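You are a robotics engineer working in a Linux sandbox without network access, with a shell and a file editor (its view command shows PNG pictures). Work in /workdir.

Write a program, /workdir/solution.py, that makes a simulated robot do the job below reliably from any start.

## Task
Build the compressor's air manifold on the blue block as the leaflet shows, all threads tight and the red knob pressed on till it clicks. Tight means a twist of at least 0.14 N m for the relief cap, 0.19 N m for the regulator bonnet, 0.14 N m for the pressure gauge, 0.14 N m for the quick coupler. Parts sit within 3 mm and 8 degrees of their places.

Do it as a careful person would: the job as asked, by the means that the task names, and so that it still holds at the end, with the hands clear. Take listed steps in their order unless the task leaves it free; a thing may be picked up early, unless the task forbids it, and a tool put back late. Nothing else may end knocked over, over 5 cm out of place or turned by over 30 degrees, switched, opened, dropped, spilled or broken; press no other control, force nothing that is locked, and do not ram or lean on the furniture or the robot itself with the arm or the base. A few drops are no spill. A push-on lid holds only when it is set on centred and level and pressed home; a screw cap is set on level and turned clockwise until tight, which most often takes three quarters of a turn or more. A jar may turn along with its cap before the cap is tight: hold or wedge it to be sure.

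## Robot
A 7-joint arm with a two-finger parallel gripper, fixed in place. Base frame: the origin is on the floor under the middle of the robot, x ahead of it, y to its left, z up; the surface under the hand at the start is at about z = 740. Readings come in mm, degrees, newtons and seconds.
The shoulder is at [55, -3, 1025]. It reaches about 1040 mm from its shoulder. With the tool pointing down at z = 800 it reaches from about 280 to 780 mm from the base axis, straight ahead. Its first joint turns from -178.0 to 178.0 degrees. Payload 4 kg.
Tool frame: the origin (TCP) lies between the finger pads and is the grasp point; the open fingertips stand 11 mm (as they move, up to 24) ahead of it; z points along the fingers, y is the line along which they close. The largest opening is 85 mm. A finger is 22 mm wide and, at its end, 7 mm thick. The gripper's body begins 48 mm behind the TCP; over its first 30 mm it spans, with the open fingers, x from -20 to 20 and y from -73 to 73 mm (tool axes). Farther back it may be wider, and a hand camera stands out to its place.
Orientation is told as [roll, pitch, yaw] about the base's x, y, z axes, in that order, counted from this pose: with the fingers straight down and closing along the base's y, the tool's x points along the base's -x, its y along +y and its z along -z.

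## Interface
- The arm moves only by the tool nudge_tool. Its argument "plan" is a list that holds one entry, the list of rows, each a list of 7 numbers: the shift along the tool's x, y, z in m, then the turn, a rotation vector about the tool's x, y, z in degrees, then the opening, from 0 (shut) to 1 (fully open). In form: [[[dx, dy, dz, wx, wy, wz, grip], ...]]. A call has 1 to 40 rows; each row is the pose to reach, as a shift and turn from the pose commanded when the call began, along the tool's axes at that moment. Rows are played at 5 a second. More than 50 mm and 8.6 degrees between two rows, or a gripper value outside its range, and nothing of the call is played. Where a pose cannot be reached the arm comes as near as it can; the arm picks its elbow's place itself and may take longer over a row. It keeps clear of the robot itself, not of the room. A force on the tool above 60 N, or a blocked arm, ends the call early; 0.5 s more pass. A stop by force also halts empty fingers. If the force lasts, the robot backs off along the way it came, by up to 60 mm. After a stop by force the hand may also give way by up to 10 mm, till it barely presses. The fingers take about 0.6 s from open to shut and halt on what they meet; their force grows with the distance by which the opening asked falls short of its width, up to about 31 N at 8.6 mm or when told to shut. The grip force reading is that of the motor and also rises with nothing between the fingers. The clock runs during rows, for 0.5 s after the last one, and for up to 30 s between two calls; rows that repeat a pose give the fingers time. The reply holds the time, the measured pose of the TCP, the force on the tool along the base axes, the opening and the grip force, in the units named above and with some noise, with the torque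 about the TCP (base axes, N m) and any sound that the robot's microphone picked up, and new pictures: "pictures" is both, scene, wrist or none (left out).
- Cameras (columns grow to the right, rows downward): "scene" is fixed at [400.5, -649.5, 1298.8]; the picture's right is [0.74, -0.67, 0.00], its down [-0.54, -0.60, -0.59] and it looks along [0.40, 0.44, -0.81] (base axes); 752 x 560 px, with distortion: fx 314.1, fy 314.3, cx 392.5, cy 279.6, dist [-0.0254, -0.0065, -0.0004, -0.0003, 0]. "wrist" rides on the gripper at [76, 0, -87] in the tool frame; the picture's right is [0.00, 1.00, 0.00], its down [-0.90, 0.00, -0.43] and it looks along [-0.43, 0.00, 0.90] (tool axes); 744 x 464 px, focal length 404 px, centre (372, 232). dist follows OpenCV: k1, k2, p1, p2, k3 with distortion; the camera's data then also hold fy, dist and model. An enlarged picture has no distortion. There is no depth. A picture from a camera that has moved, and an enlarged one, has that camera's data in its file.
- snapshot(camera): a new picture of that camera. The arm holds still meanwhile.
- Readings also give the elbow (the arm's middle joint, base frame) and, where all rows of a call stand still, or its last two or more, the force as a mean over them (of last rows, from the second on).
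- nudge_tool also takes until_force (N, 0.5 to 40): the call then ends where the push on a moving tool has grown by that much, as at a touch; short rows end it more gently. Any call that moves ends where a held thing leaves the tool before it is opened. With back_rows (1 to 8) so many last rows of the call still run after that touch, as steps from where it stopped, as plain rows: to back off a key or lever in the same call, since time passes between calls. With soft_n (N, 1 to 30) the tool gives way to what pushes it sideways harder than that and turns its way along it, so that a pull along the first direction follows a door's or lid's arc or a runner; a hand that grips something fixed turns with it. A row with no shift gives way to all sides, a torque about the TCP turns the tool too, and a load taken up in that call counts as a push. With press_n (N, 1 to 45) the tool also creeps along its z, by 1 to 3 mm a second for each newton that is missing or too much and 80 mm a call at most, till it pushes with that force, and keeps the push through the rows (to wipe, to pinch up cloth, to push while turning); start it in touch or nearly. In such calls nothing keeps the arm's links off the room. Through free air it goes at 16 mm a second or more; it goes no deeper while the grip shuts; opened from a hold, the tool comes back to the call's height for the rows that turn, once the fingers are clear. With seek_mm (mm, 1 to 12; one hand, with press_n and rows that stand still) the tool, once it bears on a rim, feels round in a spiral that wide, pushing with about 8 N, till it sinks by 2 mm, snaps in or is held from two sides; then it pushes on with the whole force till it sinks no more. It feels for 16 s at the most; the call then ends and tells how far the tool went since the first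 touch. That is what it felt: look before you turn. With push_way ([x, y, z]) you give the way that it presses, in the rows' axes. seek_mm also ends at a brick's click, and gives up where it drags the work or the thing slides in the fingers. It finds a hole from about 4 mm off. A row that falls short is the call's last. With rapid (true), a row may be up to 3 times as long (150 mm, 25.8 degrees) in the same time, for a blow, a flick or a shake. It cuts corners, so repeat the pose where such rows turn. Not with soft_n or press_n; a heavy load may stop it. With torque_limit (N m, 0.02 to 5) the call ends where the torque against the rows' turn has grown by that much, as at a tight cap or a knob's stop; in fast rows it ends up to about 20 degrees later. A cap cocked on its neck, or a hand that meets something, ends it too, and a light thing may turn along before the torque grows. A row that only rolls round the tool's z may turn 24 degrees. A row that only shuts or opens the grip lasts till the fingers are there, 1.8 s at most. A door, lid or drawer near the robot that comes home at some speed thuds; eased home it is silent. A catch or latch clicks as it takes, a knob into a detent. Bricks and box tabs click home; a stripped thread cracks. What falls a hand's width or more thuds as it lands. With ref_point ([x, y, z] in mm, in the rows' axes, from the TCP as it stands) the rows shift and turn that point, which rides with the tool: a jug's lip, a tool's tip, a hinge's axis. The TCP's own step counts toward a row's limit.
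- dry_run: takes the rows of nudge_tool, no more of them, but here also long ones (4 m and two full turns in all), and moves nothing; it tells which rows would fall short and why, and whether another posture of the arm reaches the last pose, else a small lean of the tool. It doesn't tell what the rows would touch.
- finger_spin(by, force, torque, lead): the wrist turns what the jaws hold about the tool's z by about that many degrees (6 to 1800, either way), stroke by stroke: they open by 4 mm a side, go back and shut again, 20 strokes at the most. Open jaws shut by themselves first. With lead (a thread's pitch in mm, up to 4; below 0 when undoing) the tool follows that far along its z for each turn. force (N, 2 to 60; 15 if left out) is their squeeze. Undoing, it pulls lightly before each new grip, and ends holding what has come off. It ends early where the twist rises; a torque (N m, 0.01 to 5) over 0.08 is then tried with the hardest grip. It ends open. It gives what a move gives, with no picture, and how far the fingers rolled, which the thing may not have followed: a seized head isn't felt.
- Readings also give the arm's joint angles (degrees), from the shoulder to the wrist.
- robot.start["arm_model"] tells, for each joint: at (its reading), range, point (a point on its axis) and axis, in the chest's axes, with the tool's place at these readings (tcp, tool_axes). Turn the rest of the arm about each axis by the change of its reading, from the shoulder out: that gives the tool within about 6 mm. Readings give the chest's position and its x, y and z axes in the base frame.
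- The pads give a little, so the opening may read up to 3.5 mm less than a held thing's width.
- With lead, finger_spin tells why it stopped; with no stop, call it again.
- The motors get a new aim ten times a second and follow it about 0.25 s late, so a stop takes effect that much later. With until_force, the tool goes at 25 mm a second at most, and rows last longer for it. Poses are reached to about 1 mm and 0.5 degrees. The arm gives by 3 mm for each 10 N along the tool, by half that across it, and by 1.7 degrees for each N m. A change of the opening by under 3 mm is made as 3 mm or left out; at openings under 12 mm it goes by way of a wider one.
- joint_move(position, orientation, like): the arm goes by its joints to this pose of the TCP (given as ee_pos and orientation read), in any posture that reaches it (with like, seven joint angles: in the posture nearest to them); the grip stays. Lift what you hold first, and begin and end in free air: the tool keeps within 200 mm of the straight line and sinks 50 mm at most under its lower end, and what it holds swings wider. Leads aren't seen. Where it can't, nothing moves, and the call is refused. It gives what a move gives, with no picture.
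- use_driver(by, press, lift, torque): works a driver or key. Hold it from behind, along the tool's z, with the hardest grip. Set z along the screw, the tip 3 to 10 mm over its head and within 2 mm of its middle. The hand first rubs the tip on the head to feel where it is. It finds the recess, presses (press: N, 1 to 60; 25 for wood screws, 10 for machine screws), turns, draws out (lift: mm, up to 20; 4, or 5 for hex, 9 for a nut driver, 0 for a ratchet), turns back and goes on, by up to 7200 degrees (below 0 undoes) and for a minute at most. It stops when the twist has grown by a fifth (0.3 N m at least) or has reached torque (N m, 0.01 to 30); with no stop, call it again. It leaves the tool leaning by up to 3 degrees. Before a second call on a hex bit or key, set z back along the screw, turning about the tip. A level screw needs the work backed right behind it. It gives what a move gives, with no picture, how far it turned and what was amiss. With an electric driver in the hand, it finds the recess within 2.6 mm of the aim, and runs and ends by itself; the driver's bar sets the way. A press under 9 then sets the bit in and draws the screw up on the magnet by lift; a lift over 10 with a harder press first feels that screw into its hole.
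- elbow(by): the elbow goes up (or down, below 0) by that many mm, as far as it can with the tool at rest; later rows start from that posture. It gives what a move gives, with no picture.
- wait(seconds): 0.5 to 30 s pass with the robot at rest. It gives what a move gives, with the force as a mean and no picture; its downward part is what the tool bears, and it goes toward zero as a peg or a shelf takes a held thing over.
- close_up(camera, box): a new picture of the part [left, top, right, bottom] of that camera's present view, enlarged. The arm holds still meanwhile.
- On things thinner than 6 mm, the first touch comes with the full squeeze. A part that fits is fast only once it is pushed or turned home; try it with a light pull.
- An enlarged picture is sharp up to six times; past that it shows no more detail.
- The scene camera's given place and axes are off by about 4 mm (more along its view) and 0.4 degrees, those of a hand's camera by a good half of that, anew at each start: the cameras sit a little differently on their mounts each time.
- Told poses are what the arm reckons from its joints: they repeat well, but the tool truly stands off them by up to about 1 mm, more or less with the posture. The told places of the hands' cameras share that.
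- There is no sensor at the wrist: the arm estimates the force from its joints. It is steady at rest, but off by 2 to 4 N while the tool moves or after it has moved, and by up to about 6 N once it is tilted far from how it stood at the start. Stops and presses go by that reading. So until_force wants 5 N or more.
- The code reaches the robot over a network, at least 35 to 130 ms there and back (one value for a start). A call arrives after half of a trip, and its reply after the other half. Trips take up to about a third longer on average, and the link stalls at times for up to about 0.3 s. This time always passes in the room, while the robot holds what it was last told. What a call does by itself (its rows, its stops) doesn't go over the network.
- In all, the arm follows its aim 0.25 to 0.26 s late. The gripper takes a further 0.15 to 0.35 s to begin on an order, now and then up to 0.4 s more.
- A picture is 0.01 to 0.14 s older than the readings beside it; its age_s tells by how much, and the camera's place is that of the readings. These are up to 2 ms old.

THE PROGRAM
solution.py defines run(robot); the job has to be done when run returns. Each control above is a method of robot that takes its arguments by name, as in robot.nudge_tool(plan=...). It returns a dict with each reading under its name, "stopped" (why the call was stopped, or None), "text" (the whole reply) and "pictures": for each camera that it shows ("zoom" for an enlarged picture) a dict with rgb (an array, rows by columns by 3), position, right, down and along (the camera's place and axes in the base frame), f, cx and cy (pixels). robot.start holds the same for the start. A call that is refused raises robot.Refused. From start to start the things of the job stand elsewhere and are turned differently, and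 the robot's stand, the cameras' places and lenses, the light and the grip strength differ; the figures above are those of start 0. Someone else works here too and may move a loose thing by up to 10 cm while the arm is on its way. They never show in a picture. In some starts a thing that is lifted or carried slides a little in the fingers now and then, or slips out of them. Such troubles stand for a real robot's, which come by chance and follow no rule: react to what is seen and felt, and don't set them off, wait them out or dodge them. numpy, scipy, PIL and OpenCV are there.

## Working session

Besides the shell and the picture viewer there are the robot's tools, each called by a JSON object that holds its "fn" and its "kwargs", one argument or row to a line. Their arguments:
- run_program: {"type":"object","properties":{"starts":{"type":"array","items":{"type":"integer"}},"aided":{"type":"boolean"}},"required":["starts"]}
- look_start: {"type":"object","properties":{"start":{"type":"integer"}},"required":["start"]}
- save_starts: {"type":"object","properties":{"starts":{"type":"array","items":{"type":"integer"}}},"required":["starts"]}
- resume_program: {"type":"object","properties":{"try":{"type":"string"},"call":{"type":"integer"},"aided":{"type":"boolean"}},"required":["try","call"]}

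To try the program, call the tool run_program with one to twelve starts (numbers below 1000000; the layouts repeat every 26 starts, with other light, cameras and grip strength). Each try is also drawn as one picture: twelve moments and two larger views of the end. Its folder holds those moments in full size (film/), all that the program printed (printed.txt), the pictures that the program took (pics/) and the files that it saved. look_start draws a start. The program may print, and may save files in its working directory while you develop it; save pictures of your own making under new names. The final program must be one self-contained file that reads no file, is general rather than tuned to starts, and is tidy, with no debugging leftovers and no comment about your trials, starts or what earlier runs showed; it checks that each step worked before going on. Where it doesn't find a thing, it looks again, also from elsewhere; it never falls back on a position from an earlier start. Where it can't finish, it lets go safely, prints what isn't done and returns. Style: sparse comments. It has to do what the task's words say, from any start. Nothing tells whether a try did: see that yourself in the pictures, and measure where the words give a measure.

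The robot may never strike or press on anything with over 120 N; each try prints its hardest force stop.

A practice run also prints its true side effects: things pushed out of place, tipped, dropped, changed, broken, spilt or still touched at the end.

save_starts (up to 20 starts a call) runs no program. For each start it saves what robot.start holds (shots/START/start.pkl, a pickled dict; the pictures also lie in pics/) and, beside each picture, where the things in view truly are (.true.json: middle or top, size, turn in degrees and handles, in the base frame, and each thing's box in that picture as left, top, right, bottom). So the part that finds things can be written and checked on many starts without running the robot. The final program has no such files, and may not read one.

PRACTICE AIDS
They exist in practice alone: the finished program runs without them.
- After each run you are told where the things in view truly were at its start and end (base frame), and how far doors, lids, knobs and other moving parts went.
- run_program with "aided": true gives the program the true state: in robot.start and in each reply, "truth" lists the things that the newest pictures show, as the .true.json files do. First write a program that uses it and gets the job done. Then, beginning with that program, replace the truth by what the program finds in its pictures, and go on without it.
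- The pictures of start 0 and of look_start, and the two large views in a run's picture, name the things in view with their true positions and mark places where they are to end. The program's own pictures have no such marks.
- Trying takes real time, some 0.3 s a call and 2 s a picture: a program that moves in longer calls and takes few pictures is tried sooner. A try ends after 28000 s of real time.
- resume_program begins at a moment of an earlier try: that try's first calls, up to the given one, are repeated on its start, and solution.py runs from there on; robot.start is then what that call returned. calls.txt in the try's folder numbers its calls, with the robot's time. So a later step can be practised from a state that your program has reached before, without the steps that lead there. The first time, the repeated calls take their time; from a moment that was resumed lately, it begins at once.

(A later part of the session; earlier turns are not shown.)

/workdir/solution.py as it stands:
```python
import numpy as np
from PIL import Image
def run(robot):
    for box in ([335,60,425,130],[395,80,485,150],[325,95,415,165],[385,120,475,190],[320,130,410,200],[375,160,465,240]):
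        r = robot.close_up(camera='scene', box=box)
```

View /workdir/pics/leaf.png

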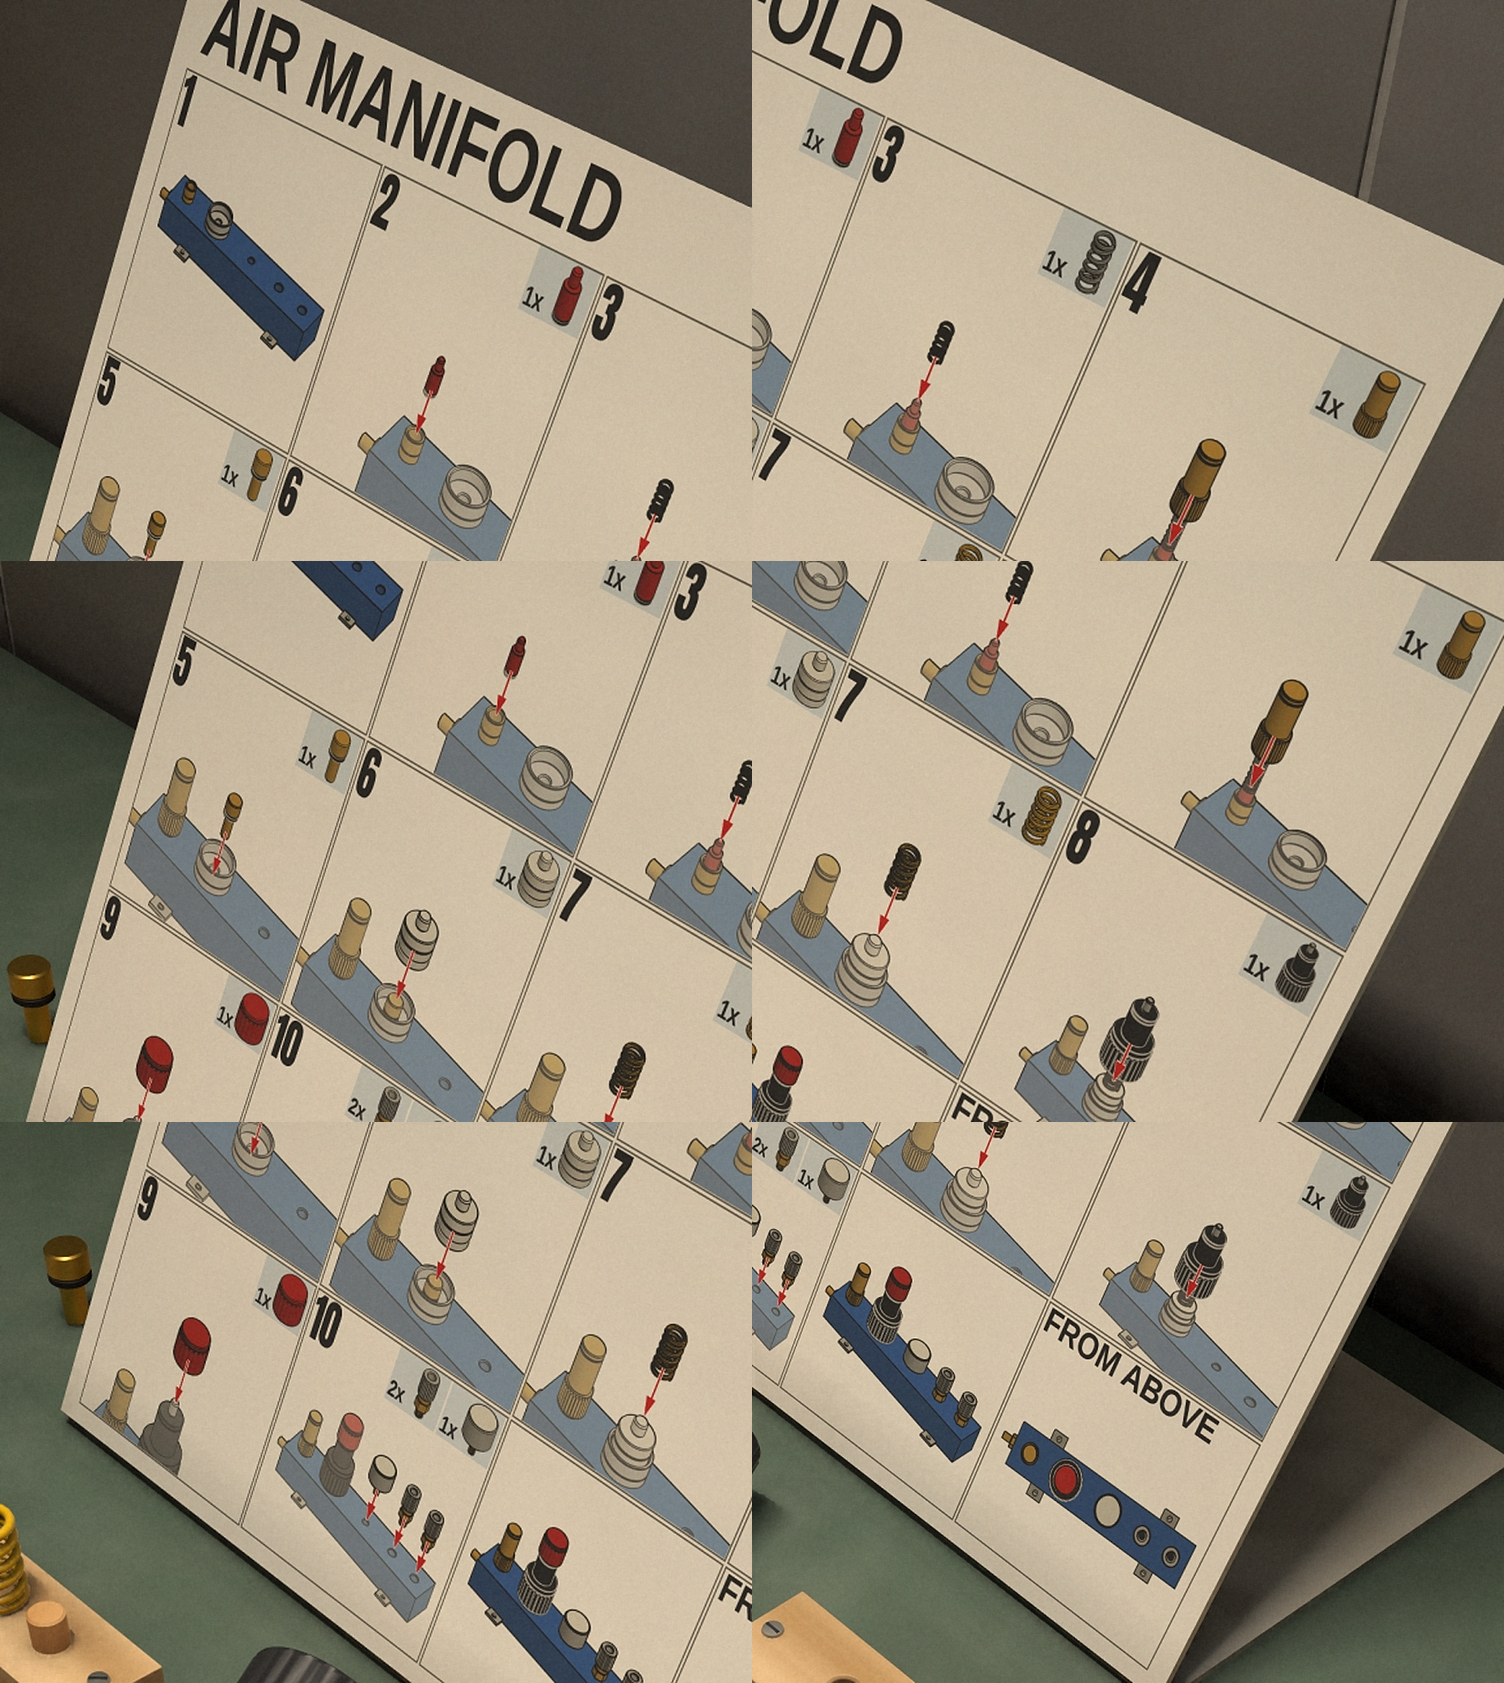

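View /workdir/pics/st0.png

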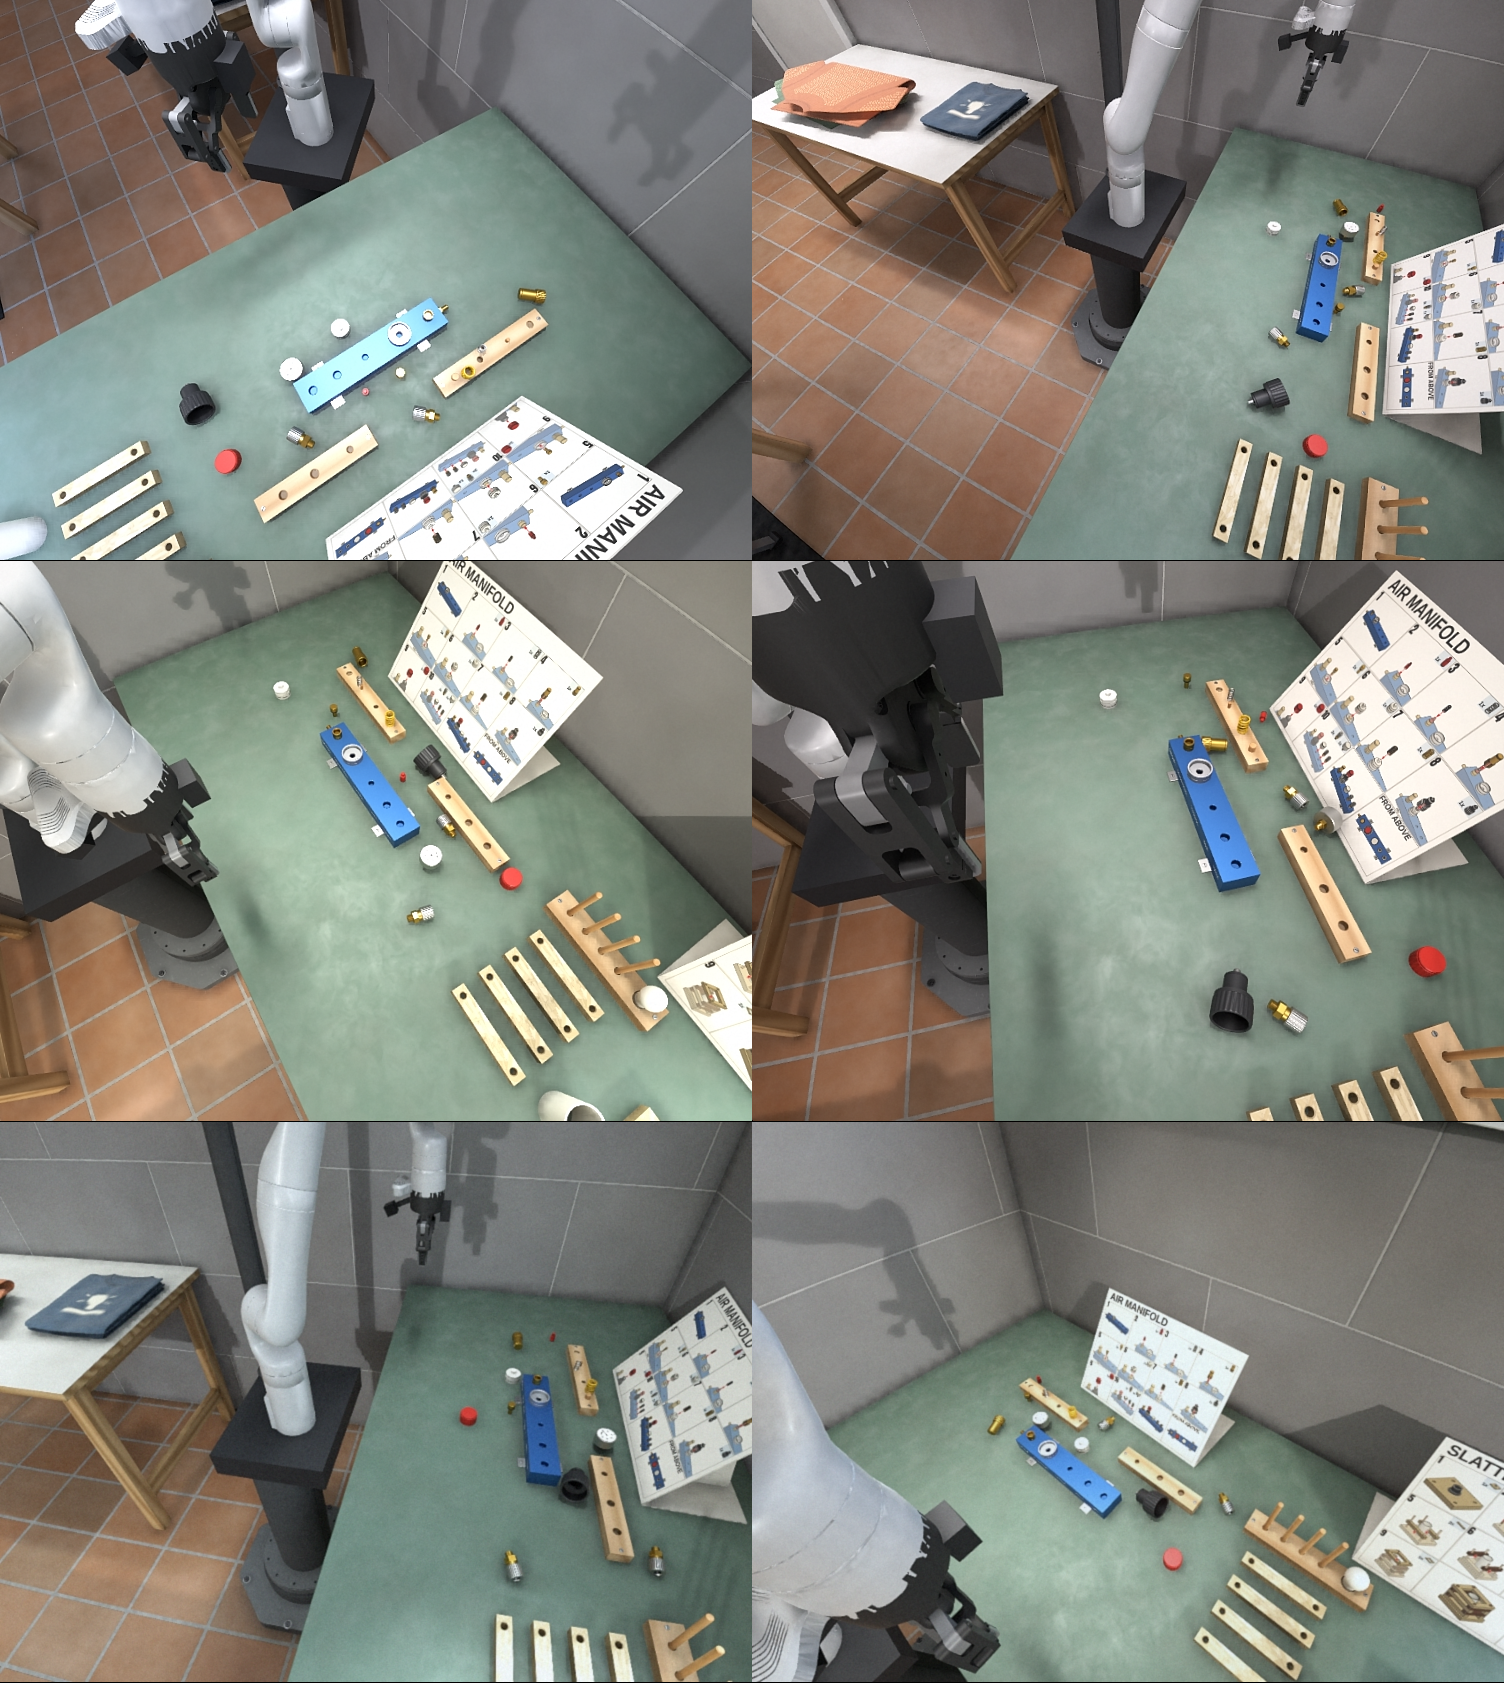

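View /workdir/pics/st1.png

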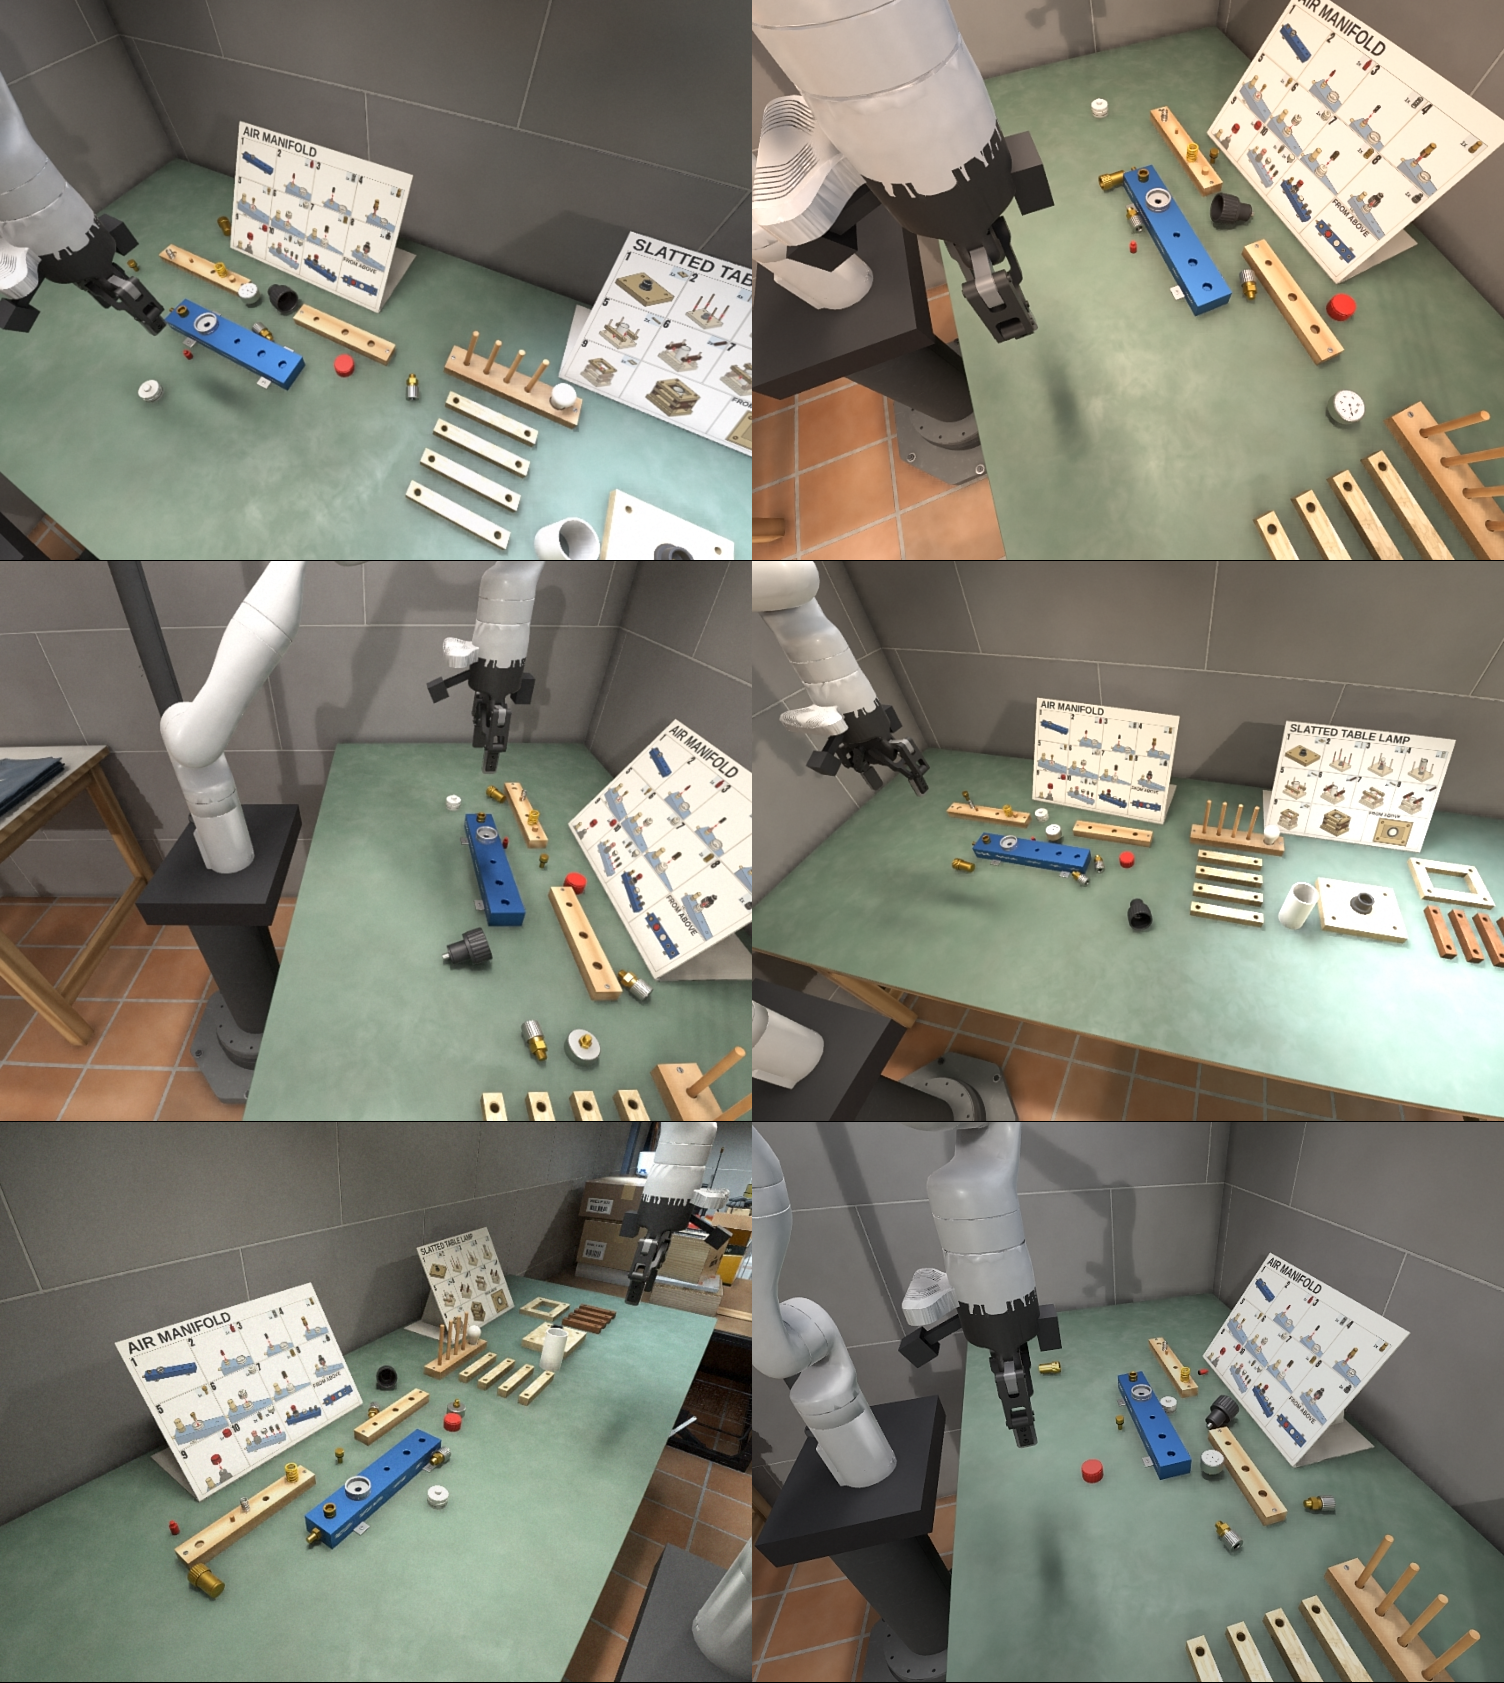

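```bash
cd /workdir; mkdir -p dev
python3 - <<'E'
import pickle
for s in range(13):
    st=pickle.load(open(f'/workdir/shots/{s}/start.pkl','rb'))
    print(s,st['ee_pos'],st['joint angles'],st['elbow'], {k:v for k,v in st['pictures']['wrist'].items() if k in('f','cx','cy','dist','fy')},{k:v for k,v in st['pictures']['scene'].items() if k in('dist','model')})
E
cat > dev/base0.py <<'E'
import numpy as np, time, pickle
from scipy.spatial.transform import Rotation as Rot
R0=np.diag([-1.,1,-1])
CAMP=np.array([76.,0,-87])
def unit(v):
    v=np.asarray(v,float); return v/np.linalg.norm(v)
def rot(axis,deg): return Rot.from_rotvec(unit(axis)*np.radians(deg)).as_matrix()
Z=np.array([0,0,1.])
def tool(yaw,pitch=0.,roll=0.):
    return rot(Z,yaw)@R0@rot([0,1,0],pitch)@rot([1,0,0],roll)
class Arm:
    def __init__(s,robot):
        s.robot=robot; s.take(robot.start); s.grip=s.gap/85.
        s.grip=min(1,s.grip)
    def take(s,r):
        s.last=r
        s.p=np.array(r['ee_pos'],float); s.R=Rot.from_euler('xyz',r['orientation'],degrees=True).as_matrix()@R0
        s.gap=r['finger_gap']; s.q=np.array(r['joint angles']); s.F=np.array(r['contact_force']); s.T=np.array(r['ft_torque'])
        return r
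    def rows(s,p,R,step=45,turn=8):
        d=s.R.T@(np.asarray(p,float)-s.p); w=Rot.from_matrix(s.R.T@R).as_rotvec(degrees=True)
        n=int(max(1,np.ceil(np.linalg.norm(d)/step),np.ceil(np.linalg.norm(w)/turn)))
        return [[*(d*k/n/1000),*(w*k/n),s.grip] for k in range(1,n+1)]
    def go(s,p,R=None,grip=None,step=45,turn=8,hold=0,v=True,**kw):
        if R is None: R=s.R
        if grip is not None: s.grip=grip
        rows=s.rows(p,R,step,turn); rows+=[rows[-1]]*hold
        t=time.time()
        r=s.take(s.robot.nudge_tool(plan=[[list(map(float,x)) for x in rows]],**kw))
        if v: print('go t=%.1f real %.1f rows %d err %s ang %.2f q %s F %s gap %.1f stop %s'%(r['t'],time.time()-t,len(rows),np.round(s.p-p,1),np.degrees(Rot.from_matrix(s.R.T@R).magnitude()),s.q,s.F,s.gap,r['stopped']))
        return r
    def view(s,target,dist,R):
        along=R@np.array([-0.43,0,0.903])
        s.go(np.asarray(target)-along*dist-R@CAMP,R,hold=1)
    def zoom(s,target,half,cam=None):
        if cam is None: cam=s.robot.snapshot(camera='wrist')['pictures']['wrist']
        d=np.asarray(target)-cam['position']; z=d@cam['along']
        u=cam['cx']+cam['f']*(d@cam['right'])/z; v=cam['cy']+cam['f']*(d@cam['down'])/z
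        h=max(half*cam['f']/z,39); w=h*744/464
        return s.robot.close_up(camera='wrist',box=[int(max(0,u-w)),int(max(0,v-h)),int(min(744,u+w)),int(min(464,v+h))])['pictures']['zoom']
E
cat dev/base0.py - > solution.py <<'E'
def run(robot):
    a=Arm(robot)
    a.go([400,-300,1050],tool(-90))
    for yaw,tgt in ((-100,[600,-400,740]),(-100,[620,-150,740]),(-100,[620,50,740]),(-180,[620,50,740]),(-180,[620,-150,740]),(-180,[620,-400,740]),(-260,[620,-400,740]),(-260,[620,-150,740])):
        a.view(tgt,400,tool(yaw,25))
        t=time.time(); r=robot.snapshot(camera='wrist'); print('snap',time.time()-t)
    print(r['text'])
    r=robot.snapshot(camera='scene')
    print(robot.dry_run(plan=[[[0,0,0.1,0,0,0,1],[0.6,0,0.1,0,0,0,1],[-0.6,0,0.1,0,0,0,1]]]))
E
```

```text
0 [274.8, -361.1, 1020.6] [-58.4, 16.8, 1.5, 91.3, -0.6, 72.0, -120.2] [118.9, -106.1, 1428.2] {'f': 404.0, 'cx': 372.0, 'cy': 232.0} {'dist': array([-0.0254, -0.0065, -0.0004, -0.0003,  0.    ]), 'model': 'radial'}
1 [130.4, -353.0, 1104.7] [-78.3, 6.4, 0.8, 88.9, -0.1, 84.8, -100.9] [64.1, -47.2, 1443.0] {'f': 404.0, 'cx': 372.0, 'cy': 232.0} {'dist': array([-0.0254, -0.0065, -0.0004, -0.0003,  0.    ]), 'model': 'radial'}
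2 [411.2, 296.9, 1038.7] [31.5, 22.1, -12.8, 80.9, 4.9, 77.6, 135.6] [196.0, 76.8, 1414.7] {'f': 404.0, 'cx': 372.0, 'cy': 232.0} {'dist': array([-0.0254, -0.0065, -0.0004, -0.0003,  0.    ]), 'model': 'radial'}
3 [302.8, -346.0, 1012.9] [-54.9, 17.4, 0.3, 91.9, -0.1, 70.7, -124.8] [127.9, -106.0, 1426.0] {'f': 404.0, 'cx': 372.0, 'cy': 232.0} {'dist': array([-0.0254, -0.0065, -0.0004, -0.0003,  0.    ]), 'model': 'radial'}
4 [323.6, -326.8, 1098.8] [-37.1, 14.7, 19.2, 80.2, -4.8, 85.9, -124.0] [143.2, -70.0, 1431.1] {'f': 404.0, 'cx': 372.0, 'cy': 232.0} {'dist': array([-0.0254, -0.0065, -0.0004, -0.0003,  0.    ]), 'model': 'radial'}
5 [304.1, 344.8, 1008.1] [52.8, 17.7, -2.3, 92.5, 0.8, 69.8, 124.7] [141.2, 98.0, 1426.3] {'f': 404.0, 'cx': 372.0, 'cy': 232.0} {'dist': array([-0.0254, -0.0065, -0.0004, -0.0003,  0.    ]), 'model': 'radial'}
6 [335.9, -313.8, 1095.7] [-47.1, 14.3, 2.4, 80.6, -0.6, 85.1, -130.6] [127.0, -80.0, 1432.0] {'f': 404.0, 'cx': 372.0, 'cy': 232.0} {'dist': array([-0.0254, -0.0065, -0.0004, -0.0003,  0.    ]), 'model': 'radial'}
7 [497.9, -218.6, 1035.8] [-2.5, 28.2, 40.2, 76.6, -18.0, 81.5, -138.1] [261.9, -16.0, 1394.1] {'f': 404.0, 'cx': 372.0, 'cy': 232.0} {'dist': array([-0.0254, -0.0065, -0.0004, -0.0003,  0.    ]), 'model': 'radial'}
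8 [354.8, -299.3, 1028.4] [-44.3, 16.4, 1.8, 90.4, -0.5, 73.2, -133.8] [141.1, -87.1, 1427.9] {'f': 404.0, 'cx': 372.0, 'cy': 232.0} {'dist': array([-0.0254, -0.0065, -0.0004, -0.0003,  0.    ]), 'model': 'radial'}
9 [550.7, -62.9, 1018.1] [32.4, 45.5, 82.9, 78.6, -45.2, 93.0, -135.5] [323.0, 153.9, 1315.0] {'f': 404.0, 'cx': 372.0, 'cy': 232.0} {'dist': array([-0.0254, -0.0065, -0.0004, -0.0003,  0.    ]), 'model': 'radial'}
10 [438.1, -139.8, 1094.8] [-1.8, 12.5, 24.1, 84.1, -5.1, 84.4, -154.1] [153.0, -9.0, 1435.0] {'f': 404.0, 'cx': 372.0, 'cy': 232.0} {'dist': array([-0.0254, -0.0065, -0.0004, -0.0003,  0.    ]), 'model': 'radial'}
11 [343.6, -305.8, 1073.8] [-47.1, 14.6, 0.3, 84.3, -0.1, 81.1, -132.6] [128.0, -81.9, 1432.0] {'f': 404.0, 'cx': 372.0, 'cy': 232.0} {'dist': array([-0.0254, -0.0065, -0.0004, -0.0003,  0.    ]), 'model': 'radial'}
12 [372.9, -262.2, 1008.9] [-30.0, 15.7, 13.2, 95.4, -3.8, 69.3, -135.9] [156.9, -62.0, 1429.8] {'f': 404.0, 'cx': 372.0, 'cy': 232.0} {'dist': array([-0.0254, -0.0065, -0.0004, -0.0003,  0.    ]), 'model': 'radial'}
```

{"fn": "run_program", "kwargs": {
  "starts": [0]
}}

```text
start 0: the program ran to its end; ended at 12 s after 19 calls; force stops 0; side effects: none; picture: runs/004_start0/film.png
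truly, at the start (base frame, mm): relief poppet middle [521.0, -45.0, 746.0], turned -92.0 degrees; small spring middle [719.0, 103.0, 776.0], turned -160.0 degrees; valve pin middle [861.0, 155.0, 755.0], turned -132.0 degrees; regulator piston middle [789.0, 153.0, 756.0], turned -33.0 degrees; large spring middle [725.0, 1.0, 780.0], turned 176.0 degrees; relief cap middle [591.0, 87.0, 753.0], turned -44.0 degrees; regulator bonnet middle [734.0, -137.0, 763.0], turned -162.0 degrees; regulator knob middle [654.0, -145.0, 752.0], turned 52.0 degrees; pressure gauge middle [596.0, -336.0, 760.0], turned 133.0 degrees; quick coupler middle [687.0, -451.0, 752.0], turned -28.0 degrees; quick coupler middle [537.0, -471.0, 752.0], turned 113.0 degrees
truly, at the end (base frame, mm): relief poppet middle [521.0, -45.0, 746.0], turned -92.0 degrees; small spring middle [719.0, 103.0, 776.0], turned -160.0 degrees; valve pin middle [861.0, 155.0, 755.0], turned -132.0 degrees; regulator piston middle [789.0, 153.0, 756.0], turned -33.0 degrees; large spring middle [725.0, 1.0, 780.0], turned 176.0 degrees; relief cap middle [591.0, 87.0, 753.0], turned -44.0 degrees; regulator bonnet middle [734.0, -137.0, 763.0], turned -162.0 degrees; regulator knob middle [654.0, -145.0, 752.0], turned 52.0 degrees; pressure gauge middle [596.0, -336.0, 760.0], turned 133.0 degrees; quick coupler middle [687.0, -451.0, 752.0], turned -28.0 degrees; quick coupler middle [537.0, -471.0, 752.0], turned 113.0 degrees
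go t=4.4 real 2.8 rows 12 err [-0.3 -0.9 -0.5] ang 0.14 q [   0.7   58.   112.2   82.6  -58.4  112.7 -175.1] F [ 1.5 -1.1 -0.1] gap 85.1 stop None
go t=6.0 real 0.8 rows 7 err [-185.6  121.7   19.7] ang 25.70 q [  -2.3   60.9  114.5   79.9  -62.8  117.4 -175.4] F [-0.2 -1.2 -0.6] gap 85.1 stop None
snap 2.020174503326416
go t=6.8 real 0.6 rows 7 err [-204.8 -127.3   18.5] ang 25.71 q [  -2.1   61.   114.5   80.1  -62.8  117.3 -175.5] F [-0.3 -0.7 -1.6] gap 85.1 stop None
snap 0.8225967884063721
go t=7.6 real 0.5 rows 10 err [-204.2 -323.8   18.5] ang 25.70 q [  -1.5   61.   114.7   80.5  -62.6  117.3 -175.5] F [ 1.2 -2.6  0.3] gap 85.1 stop None
snap 0.763145923614502
go t=8.4 real 0.6 rows 13 err [-180.7 -350.8   17.3] ang 91.84 q [  -1.5   60.9  114.5   80.8  -62.7  117.3 -175.4] F [ 1.4 -2.8 -0.9] gap 85.1 stop None
snap 0.7930893898010254
go t=9.2 real 0.6 rows 13 err [-180.8 -150.8   17.4] ang 91.84 q [  -1.6   60.9  114.5   80.8  -62.7  117.3 -175.4] F [ 1.3 -2.8 -0.9] gap 85.1 stop None
snap 0.7954306602478027
go t=10.0 real 0.6 rows 13 err [-180.5   98.9   16.5] ang 91.36 q [  -1.2   61.   114.8   81.6  -62.9  116.9 -175.5] F [ 1.4 -2.7 -0.7] gap 85.1 stop None
snap 0.8735852241516113
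go t=10.8 real 0.8 rows 23 err [-204.5   70.6   16.4] ang 169.09 q [  -1.3   61.   114.8   81.6  -62.9  117.  -175.5] F [ 1.4 -2.7 -0.7] gap 85.1 stop None
snap 0.8482346534729004
go t=11.8 real 0.8 rows 23 err [-205.4 -178.8   15.5] ang 168.60 q [  -1.1   61.1  114.9   81.9  -62.9  116.9 -175.8] F [-0.2 -2.8 -1.8] gap 85.1 stop None
snap 1.1742959022521973
taken
{'stopped': None, 'text': 'would fall short: row 2, 3 (row 2: joint 6, 7 at its end (1 is at the shoulder); short by 418.0 mm and 0.0 degrees; no clear posture reaches the last pose from here)', 'would fall short': 'row 2, 3 (row 2: joint 6, 7 at its end (1 is at the shoulder); short by 418.0 mm and 0.0 degrees; no clear posture reaches the last pose from here)', 'pictures': {}}
```

```bash
cd /workdir; python3 - <<'E'
s=open('dev/base0.py').read()
s=s.replace("class Arm:","""def az(p): return np.degrees(np.arctan2(p[1],p[0]-55))
def wrap(a): return (a+180)%360-180
def split(R):
    z=R[:,2]; ax=np.cross(-Z,z); n=np.linalg.norm(ax)
    t=ax/n*np.arctan2(n,-z[2]) if n>1e-9 else np.zeros(3)
    M=Rot.from_rotvec(-t).as_matrix()@R@R0
    return t,np.degrees(np.arctan2(M[1,0],M[0,0]))
def join(t,yaw): return Rot.from_rotvec(t).as_matrix()@rot(Z,yaw)@R0
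class Arm:""")
s=s.replace("    def view(s","""    def fly(s,p,R,hold=1,v=True):
        p=np.asarray(p,float); p0=s.p.copy()
        t0,y0=split(s.R); t1,y1=split(R)
        s0=wrap(y0-az(p0)-180); s0+=360*np.round((s.q[6]-s0)/360)
        s1=wrap(y1-az(p)-180)
        dy=(s1+az(p))-(s0+az(p0))
        n=int(max(1,np.ceil(np.linalg.norm(p-p0)/45),np.ceil((abs(dy)+np.degrees(np.linalg.norm(t1-t0)))/8.2)))
        P=[(p0+(p-p0)*k/n,join(t0+(t1-t0)*k/n,y0+dy*k/n)) for k in range(1,n+1)]
        P+=[P[-1]]*hold
        while P:
            Q,P=P[:20],P[20:]
            rows=[[*(s.R.T@(a-s.p)/1000),*Rot.from_matrix(s.R.T@b).as_rotvec(degrees=True),s.grip] for a,b in Q]
            r=s.take(s.robot.nudge_tool(plan=[[list(map(float,x)) for x in rows]]))
        if v: print('fly t=%.1f err %s ang %.2f q %s F %s gap %.1f stop %s'%(r['t'],np.round(s.p-p,1),np.degrees(Rot.from_matrix(s.R.T@R).magnitude()),s.q,s.F,s.gap,r['stopped']))
    def view(s""")
s=s.replace("s.go(np.asarray(target)-along*dist-R@CAMP,R,hold=1)","s.fly(np.asarray(target)-along*dist-R@CAMP,R)")
open('dev/base0.py','w').write(s)
E
cat dev/base0.py - > solution.py <<'E'
def run(robot):
    a=Arm(robot)
    for yaw,pit,tgt in ((90,25,[600,-400,740]),(90,25,[620,-150,740]),(90,25,[620,50,740]),(180,25,[620,50,740]),(180,25,[620,-150,740]),(180,25,[620,-400,740]),(270,25,[620,-400,740]),(270,25,[620,-150,740])):
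        a.view(tgt,400,tool(yaw,pit))
        t=time.time(); r=robot.snapshot(camera='wrist'); print('snap',time.time()-t, r['pictures']['wrist']['along'])
    r=robot.snapshot(camera='scene')
E
```

```text
(no output)
```

{"fn": "run_program", "kwargs": {
  "starts": [0]
}}

```text
start 0: the program ran to its end; ended at 21 s after 17 calls; force stops 0; side effects: none; picture: runs/005_start0/film.png
truly, at the start (base frame, mm): relief poppet middle [521.0, -45.0, 746.0], turned -92.0 degrees; small spring middle [719.0, 103.0, 776.0], turned -160.0 degrees; valve pin middle [861.0, 155.0, 755.0], turned -132.0 degrees; regulator piston middle [789.0, 153.0, 756.0], turned -33.0 degrees; large spring middle [725.0, 1.0, 780.0], turned 176.0 degrees; relief cap middle [591.0, 87.0, 753.0], turned -44.0 degrees; regulator bonnet middle [734.0, -137.0, 763.0], turned -162.0 degrees; regulator knob middle [654.0, -145.0, 752.0], turned 52.0 degrees; pressure gauge middle [596.0, -336.0, 760.0], turned 133.0 degrees; quick coupler middle [687.0, -451.0, 752.0], turned -28.0 degrees; quick coupler middle [537.0, -471.0, 752.0], turned 113.0 degrees
truly, at the end (base frame, mm): relief poppet middle [521.0, -45.0, 746.0], turned -92.0 degrees; small spring middle [719.0, 103.0, 776.0], turned -160.0 degrees; valve pin middle [861.0, 155.0, 755.0], turned -132.0 degrees; regulator piston middle [789.0, 153.0, 756.0], turned -33.0 degrees; large spring middle [725.0, 1.0, 780.0], turned 176.0 degrees; relief cap middle [591.0, 87.0, 753.0], turned -44.0 degrees; regulator bonnet middle [734.0, -137.0, 763.0], turned -162.0 degrees; regulator knob middle [654.0, -145.0, 752.0], turned 52.0 degrees; pressure gauge middle [596.0, -336.0, 760.0], turned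 133.0 degrees; quick coupler middle [687.0, -451.0, 752.0], turned -28.0 degrees; quick coupler middle [537.0, -471.0, 752.0], turned 113.0 degrees; manifold leaflet middle [911.0, -109.0, 873.0], turned -91.0 degrees
fly t=3.8 err [0.7 0.2 0.4] ang 0.22 q [-28.5  42.  -10.5  53.9  31.2  76.7 -73.8] F [ 0.4  0.1 -0.6] gap 85.1 stop None
snap 1.1018450260162354 [ 2.0e-04  7.2e-03 -1.0e+00]
fly t=5.8 err [0.4 0.1 0. ] ang 0.15 q [ -5.3  37.3 -12.5  62.8  32.8  84.  -99.3] F [ 1.4  0.7 -3.6] gap 85.1 stop None
snap 1.5869112014770508 [-6.0e-04  6.5e-03 -1.0e+00]
fly t=7.6 err [0.5 0.  0.5] ang 0.14 q [  15.3   43.5  -12.7   51.3   31.5   96.8 -114.6] F [ 0.3 -1.4 -0.7] gap 85.1 stop None
snap 0.9721486568450928 [-8.0e-04  6.7e-03 -1.0e+00]
fly t=11.6 err [-0.6 -0.3  0.1] ang 0.61 q [-24.9  20.6 -43.3  96.4  27.8  45.9 -29.5] F [ 0.  -1.5 -0.8] gap 85.1 stop None
snap 1.5674371719360352 [-0.0015  0.0037 -1.    ]
fly t=13.5 err [ 1.  -0.6 -0.1] ang 0.26 q [-53.4  26.2 -48.6  91.   19.5  47.3   2. ] F [ 0.5 -3.   1.3] gap 85.1 stop None
snap 0.9858908653259277 [-1.120e-02  5.000e-04 -9.999e-01]
fly t=15.6 err [ 0.9  0.6 -0.4] ang 0.22 q [-65.8  45.3 -48.8  60.2  21.   64.4  28. ] F [-1.2 -1.6 -0.7] gap 85.1 stop None
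snap 1.091592788696289 [-1.030e-02 -4.000e-04 -9.999e-01]
fly t=18.2 err [-15.7  16.4  -1.3] ang 46.80 q [-45.4  66.5 -48.2   1.3  28.6 110.5  81. ] F [ 1.9 -2.4 -0.6] gap 85.1 stop None
snap 1.56390380859375 [-0.0888 -0.097  -0.9913]
fly t=20.8 err [-2.  -0.2 -0.2] ang 0.30 q [-43.1  59.4 -63.   35.   26.1 105.1  96.1] F [ 0.2 -0.9  1. ] gap 85.1 stop None
snap 1.0375642776489258 [ 9.0e-04 -8.5e-03 -1.0e+00]
```

```bash
cd /workdir; cat > dev/mont.py <<'E'
import sys,glob
from PIL import Image
out,cols,scale=sys.argv[1],int(sys.argv[2]),float(sys.argv[3])
fs=sys.argv[4:]
ims=[Image.open(f).convert('RGB') for f in fs]
ims=[m.resize((int(m.width*scale),int(m.height*scale)),Image.LANCZOS) for m in ims]
W=max(m.width for m in ims);H=max(m.height for m in ims)
o=Image.new('RGB',(cols*W,((len(ims)+cols-1)//cols)*H))
for i,m in enumerate(ims): o.paste(m,((i%cols)*W,(i//cols)*H))
o.save(out)
E
ls runs/005_start0/pics; python3 dev/mont.py pics/m.png 2 1 runs/005_start0/pics/00[1-8]_wrist.png
```

```text
000_scene.json
000_scene.png
000_wrist.json
000_wrist.png
002_wrist.json
002_wrist.png
005_wrist.json
005_wrist.png
007_wrist.json
007_wrist.png
010_wrist.json
010_wrist.png
012_wrist.json
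012_wrist.png
014_wrist.json
014_wrist.png
017_wrist.json
017_wrist.png
019_wrist.json
019_wrist.png
020_scene.json
020_scene.png
```

View /workdir/pics/m.png

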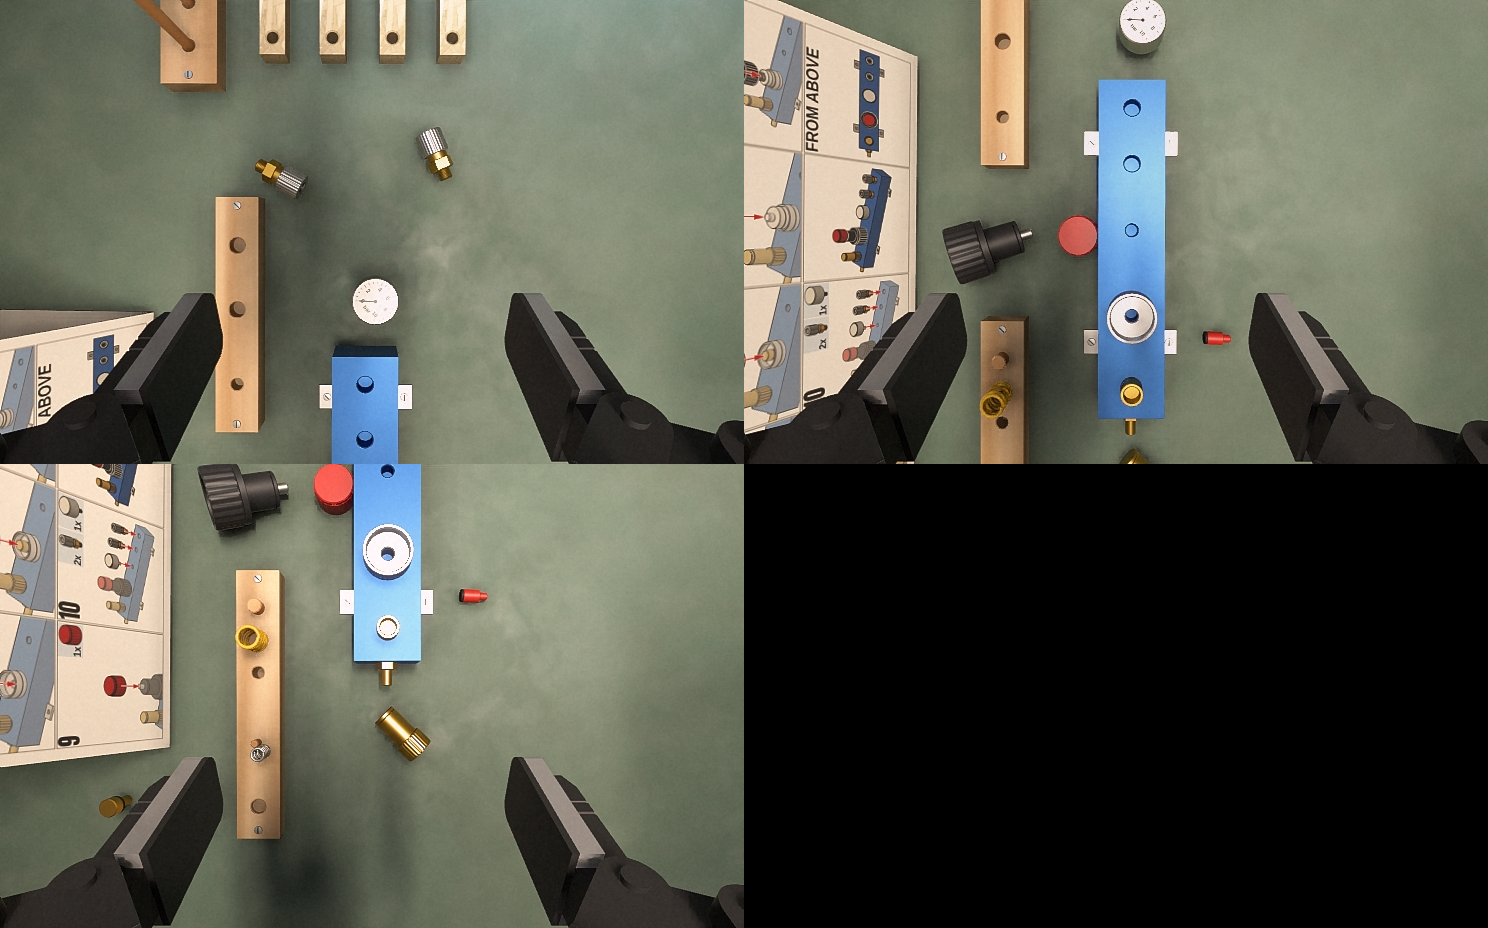

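```bash
cd /workdir; cat dev/base0.py - > solution.py <<'E'
def run(robot):
    a=Arm(robot)
    T={t['name']+str(i):np.array(t['centre']) for i,t in enumerate(robot.start['truth'])}
    log={}
    def shots(name,tgt,half,views):
        for yaw,pit,dist in views:
            a.view(tgt,dist,tool(yaw,pit))
            w=robot.snapshot(camera='wrist')['pictures']['wrist']
            z=a.zoom(tgt,half,w)
            log.setdefault(name,[]).append((w,z,a.p.copy(),a.R.copy()))
    shots('coupler',[537,-471,752],30,[(90,25,260),(180,-15,260)])
    shots('gauge',[596,-336,760],32,[(90,25,260),(90,-35,260)])
    shots('ports',[600,-220,780],70,[(90,25,260),(180,25,260),(250,0,260),(60,-20,260)])
    shots('cup',[600,-40,785],60,[(90,25,260),(180,25,260),(250,0,260),(90,-25,260),(50,-35,260)])
    shots('poppet',[521,-45,746],20,[(90,25,240),(180,-15,240)])
    shots('cap',[591,87,753],34,[(90,25,260),(135,-25,260)])
    shots('piston',[789,153,756],28,[(90,0,300),(80,-30,300)])
    shots('pin',[861,155,755],22,[(70,-30,330)])
    shots('sspring',[719,103,776],22,[(90,-30,260)])
    shots('lspring',[725,1,780],28,[(60,-30,280)])
    shots('bonnet',[734,-137,763],48,[(180,25,300)])
    shots('knob',[654,-145,752],28,[(180,25,280),(90,-30,280)])
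    pickle.dump(log,open('log.pkl','wb'))
E
```

```text
(no output)
```

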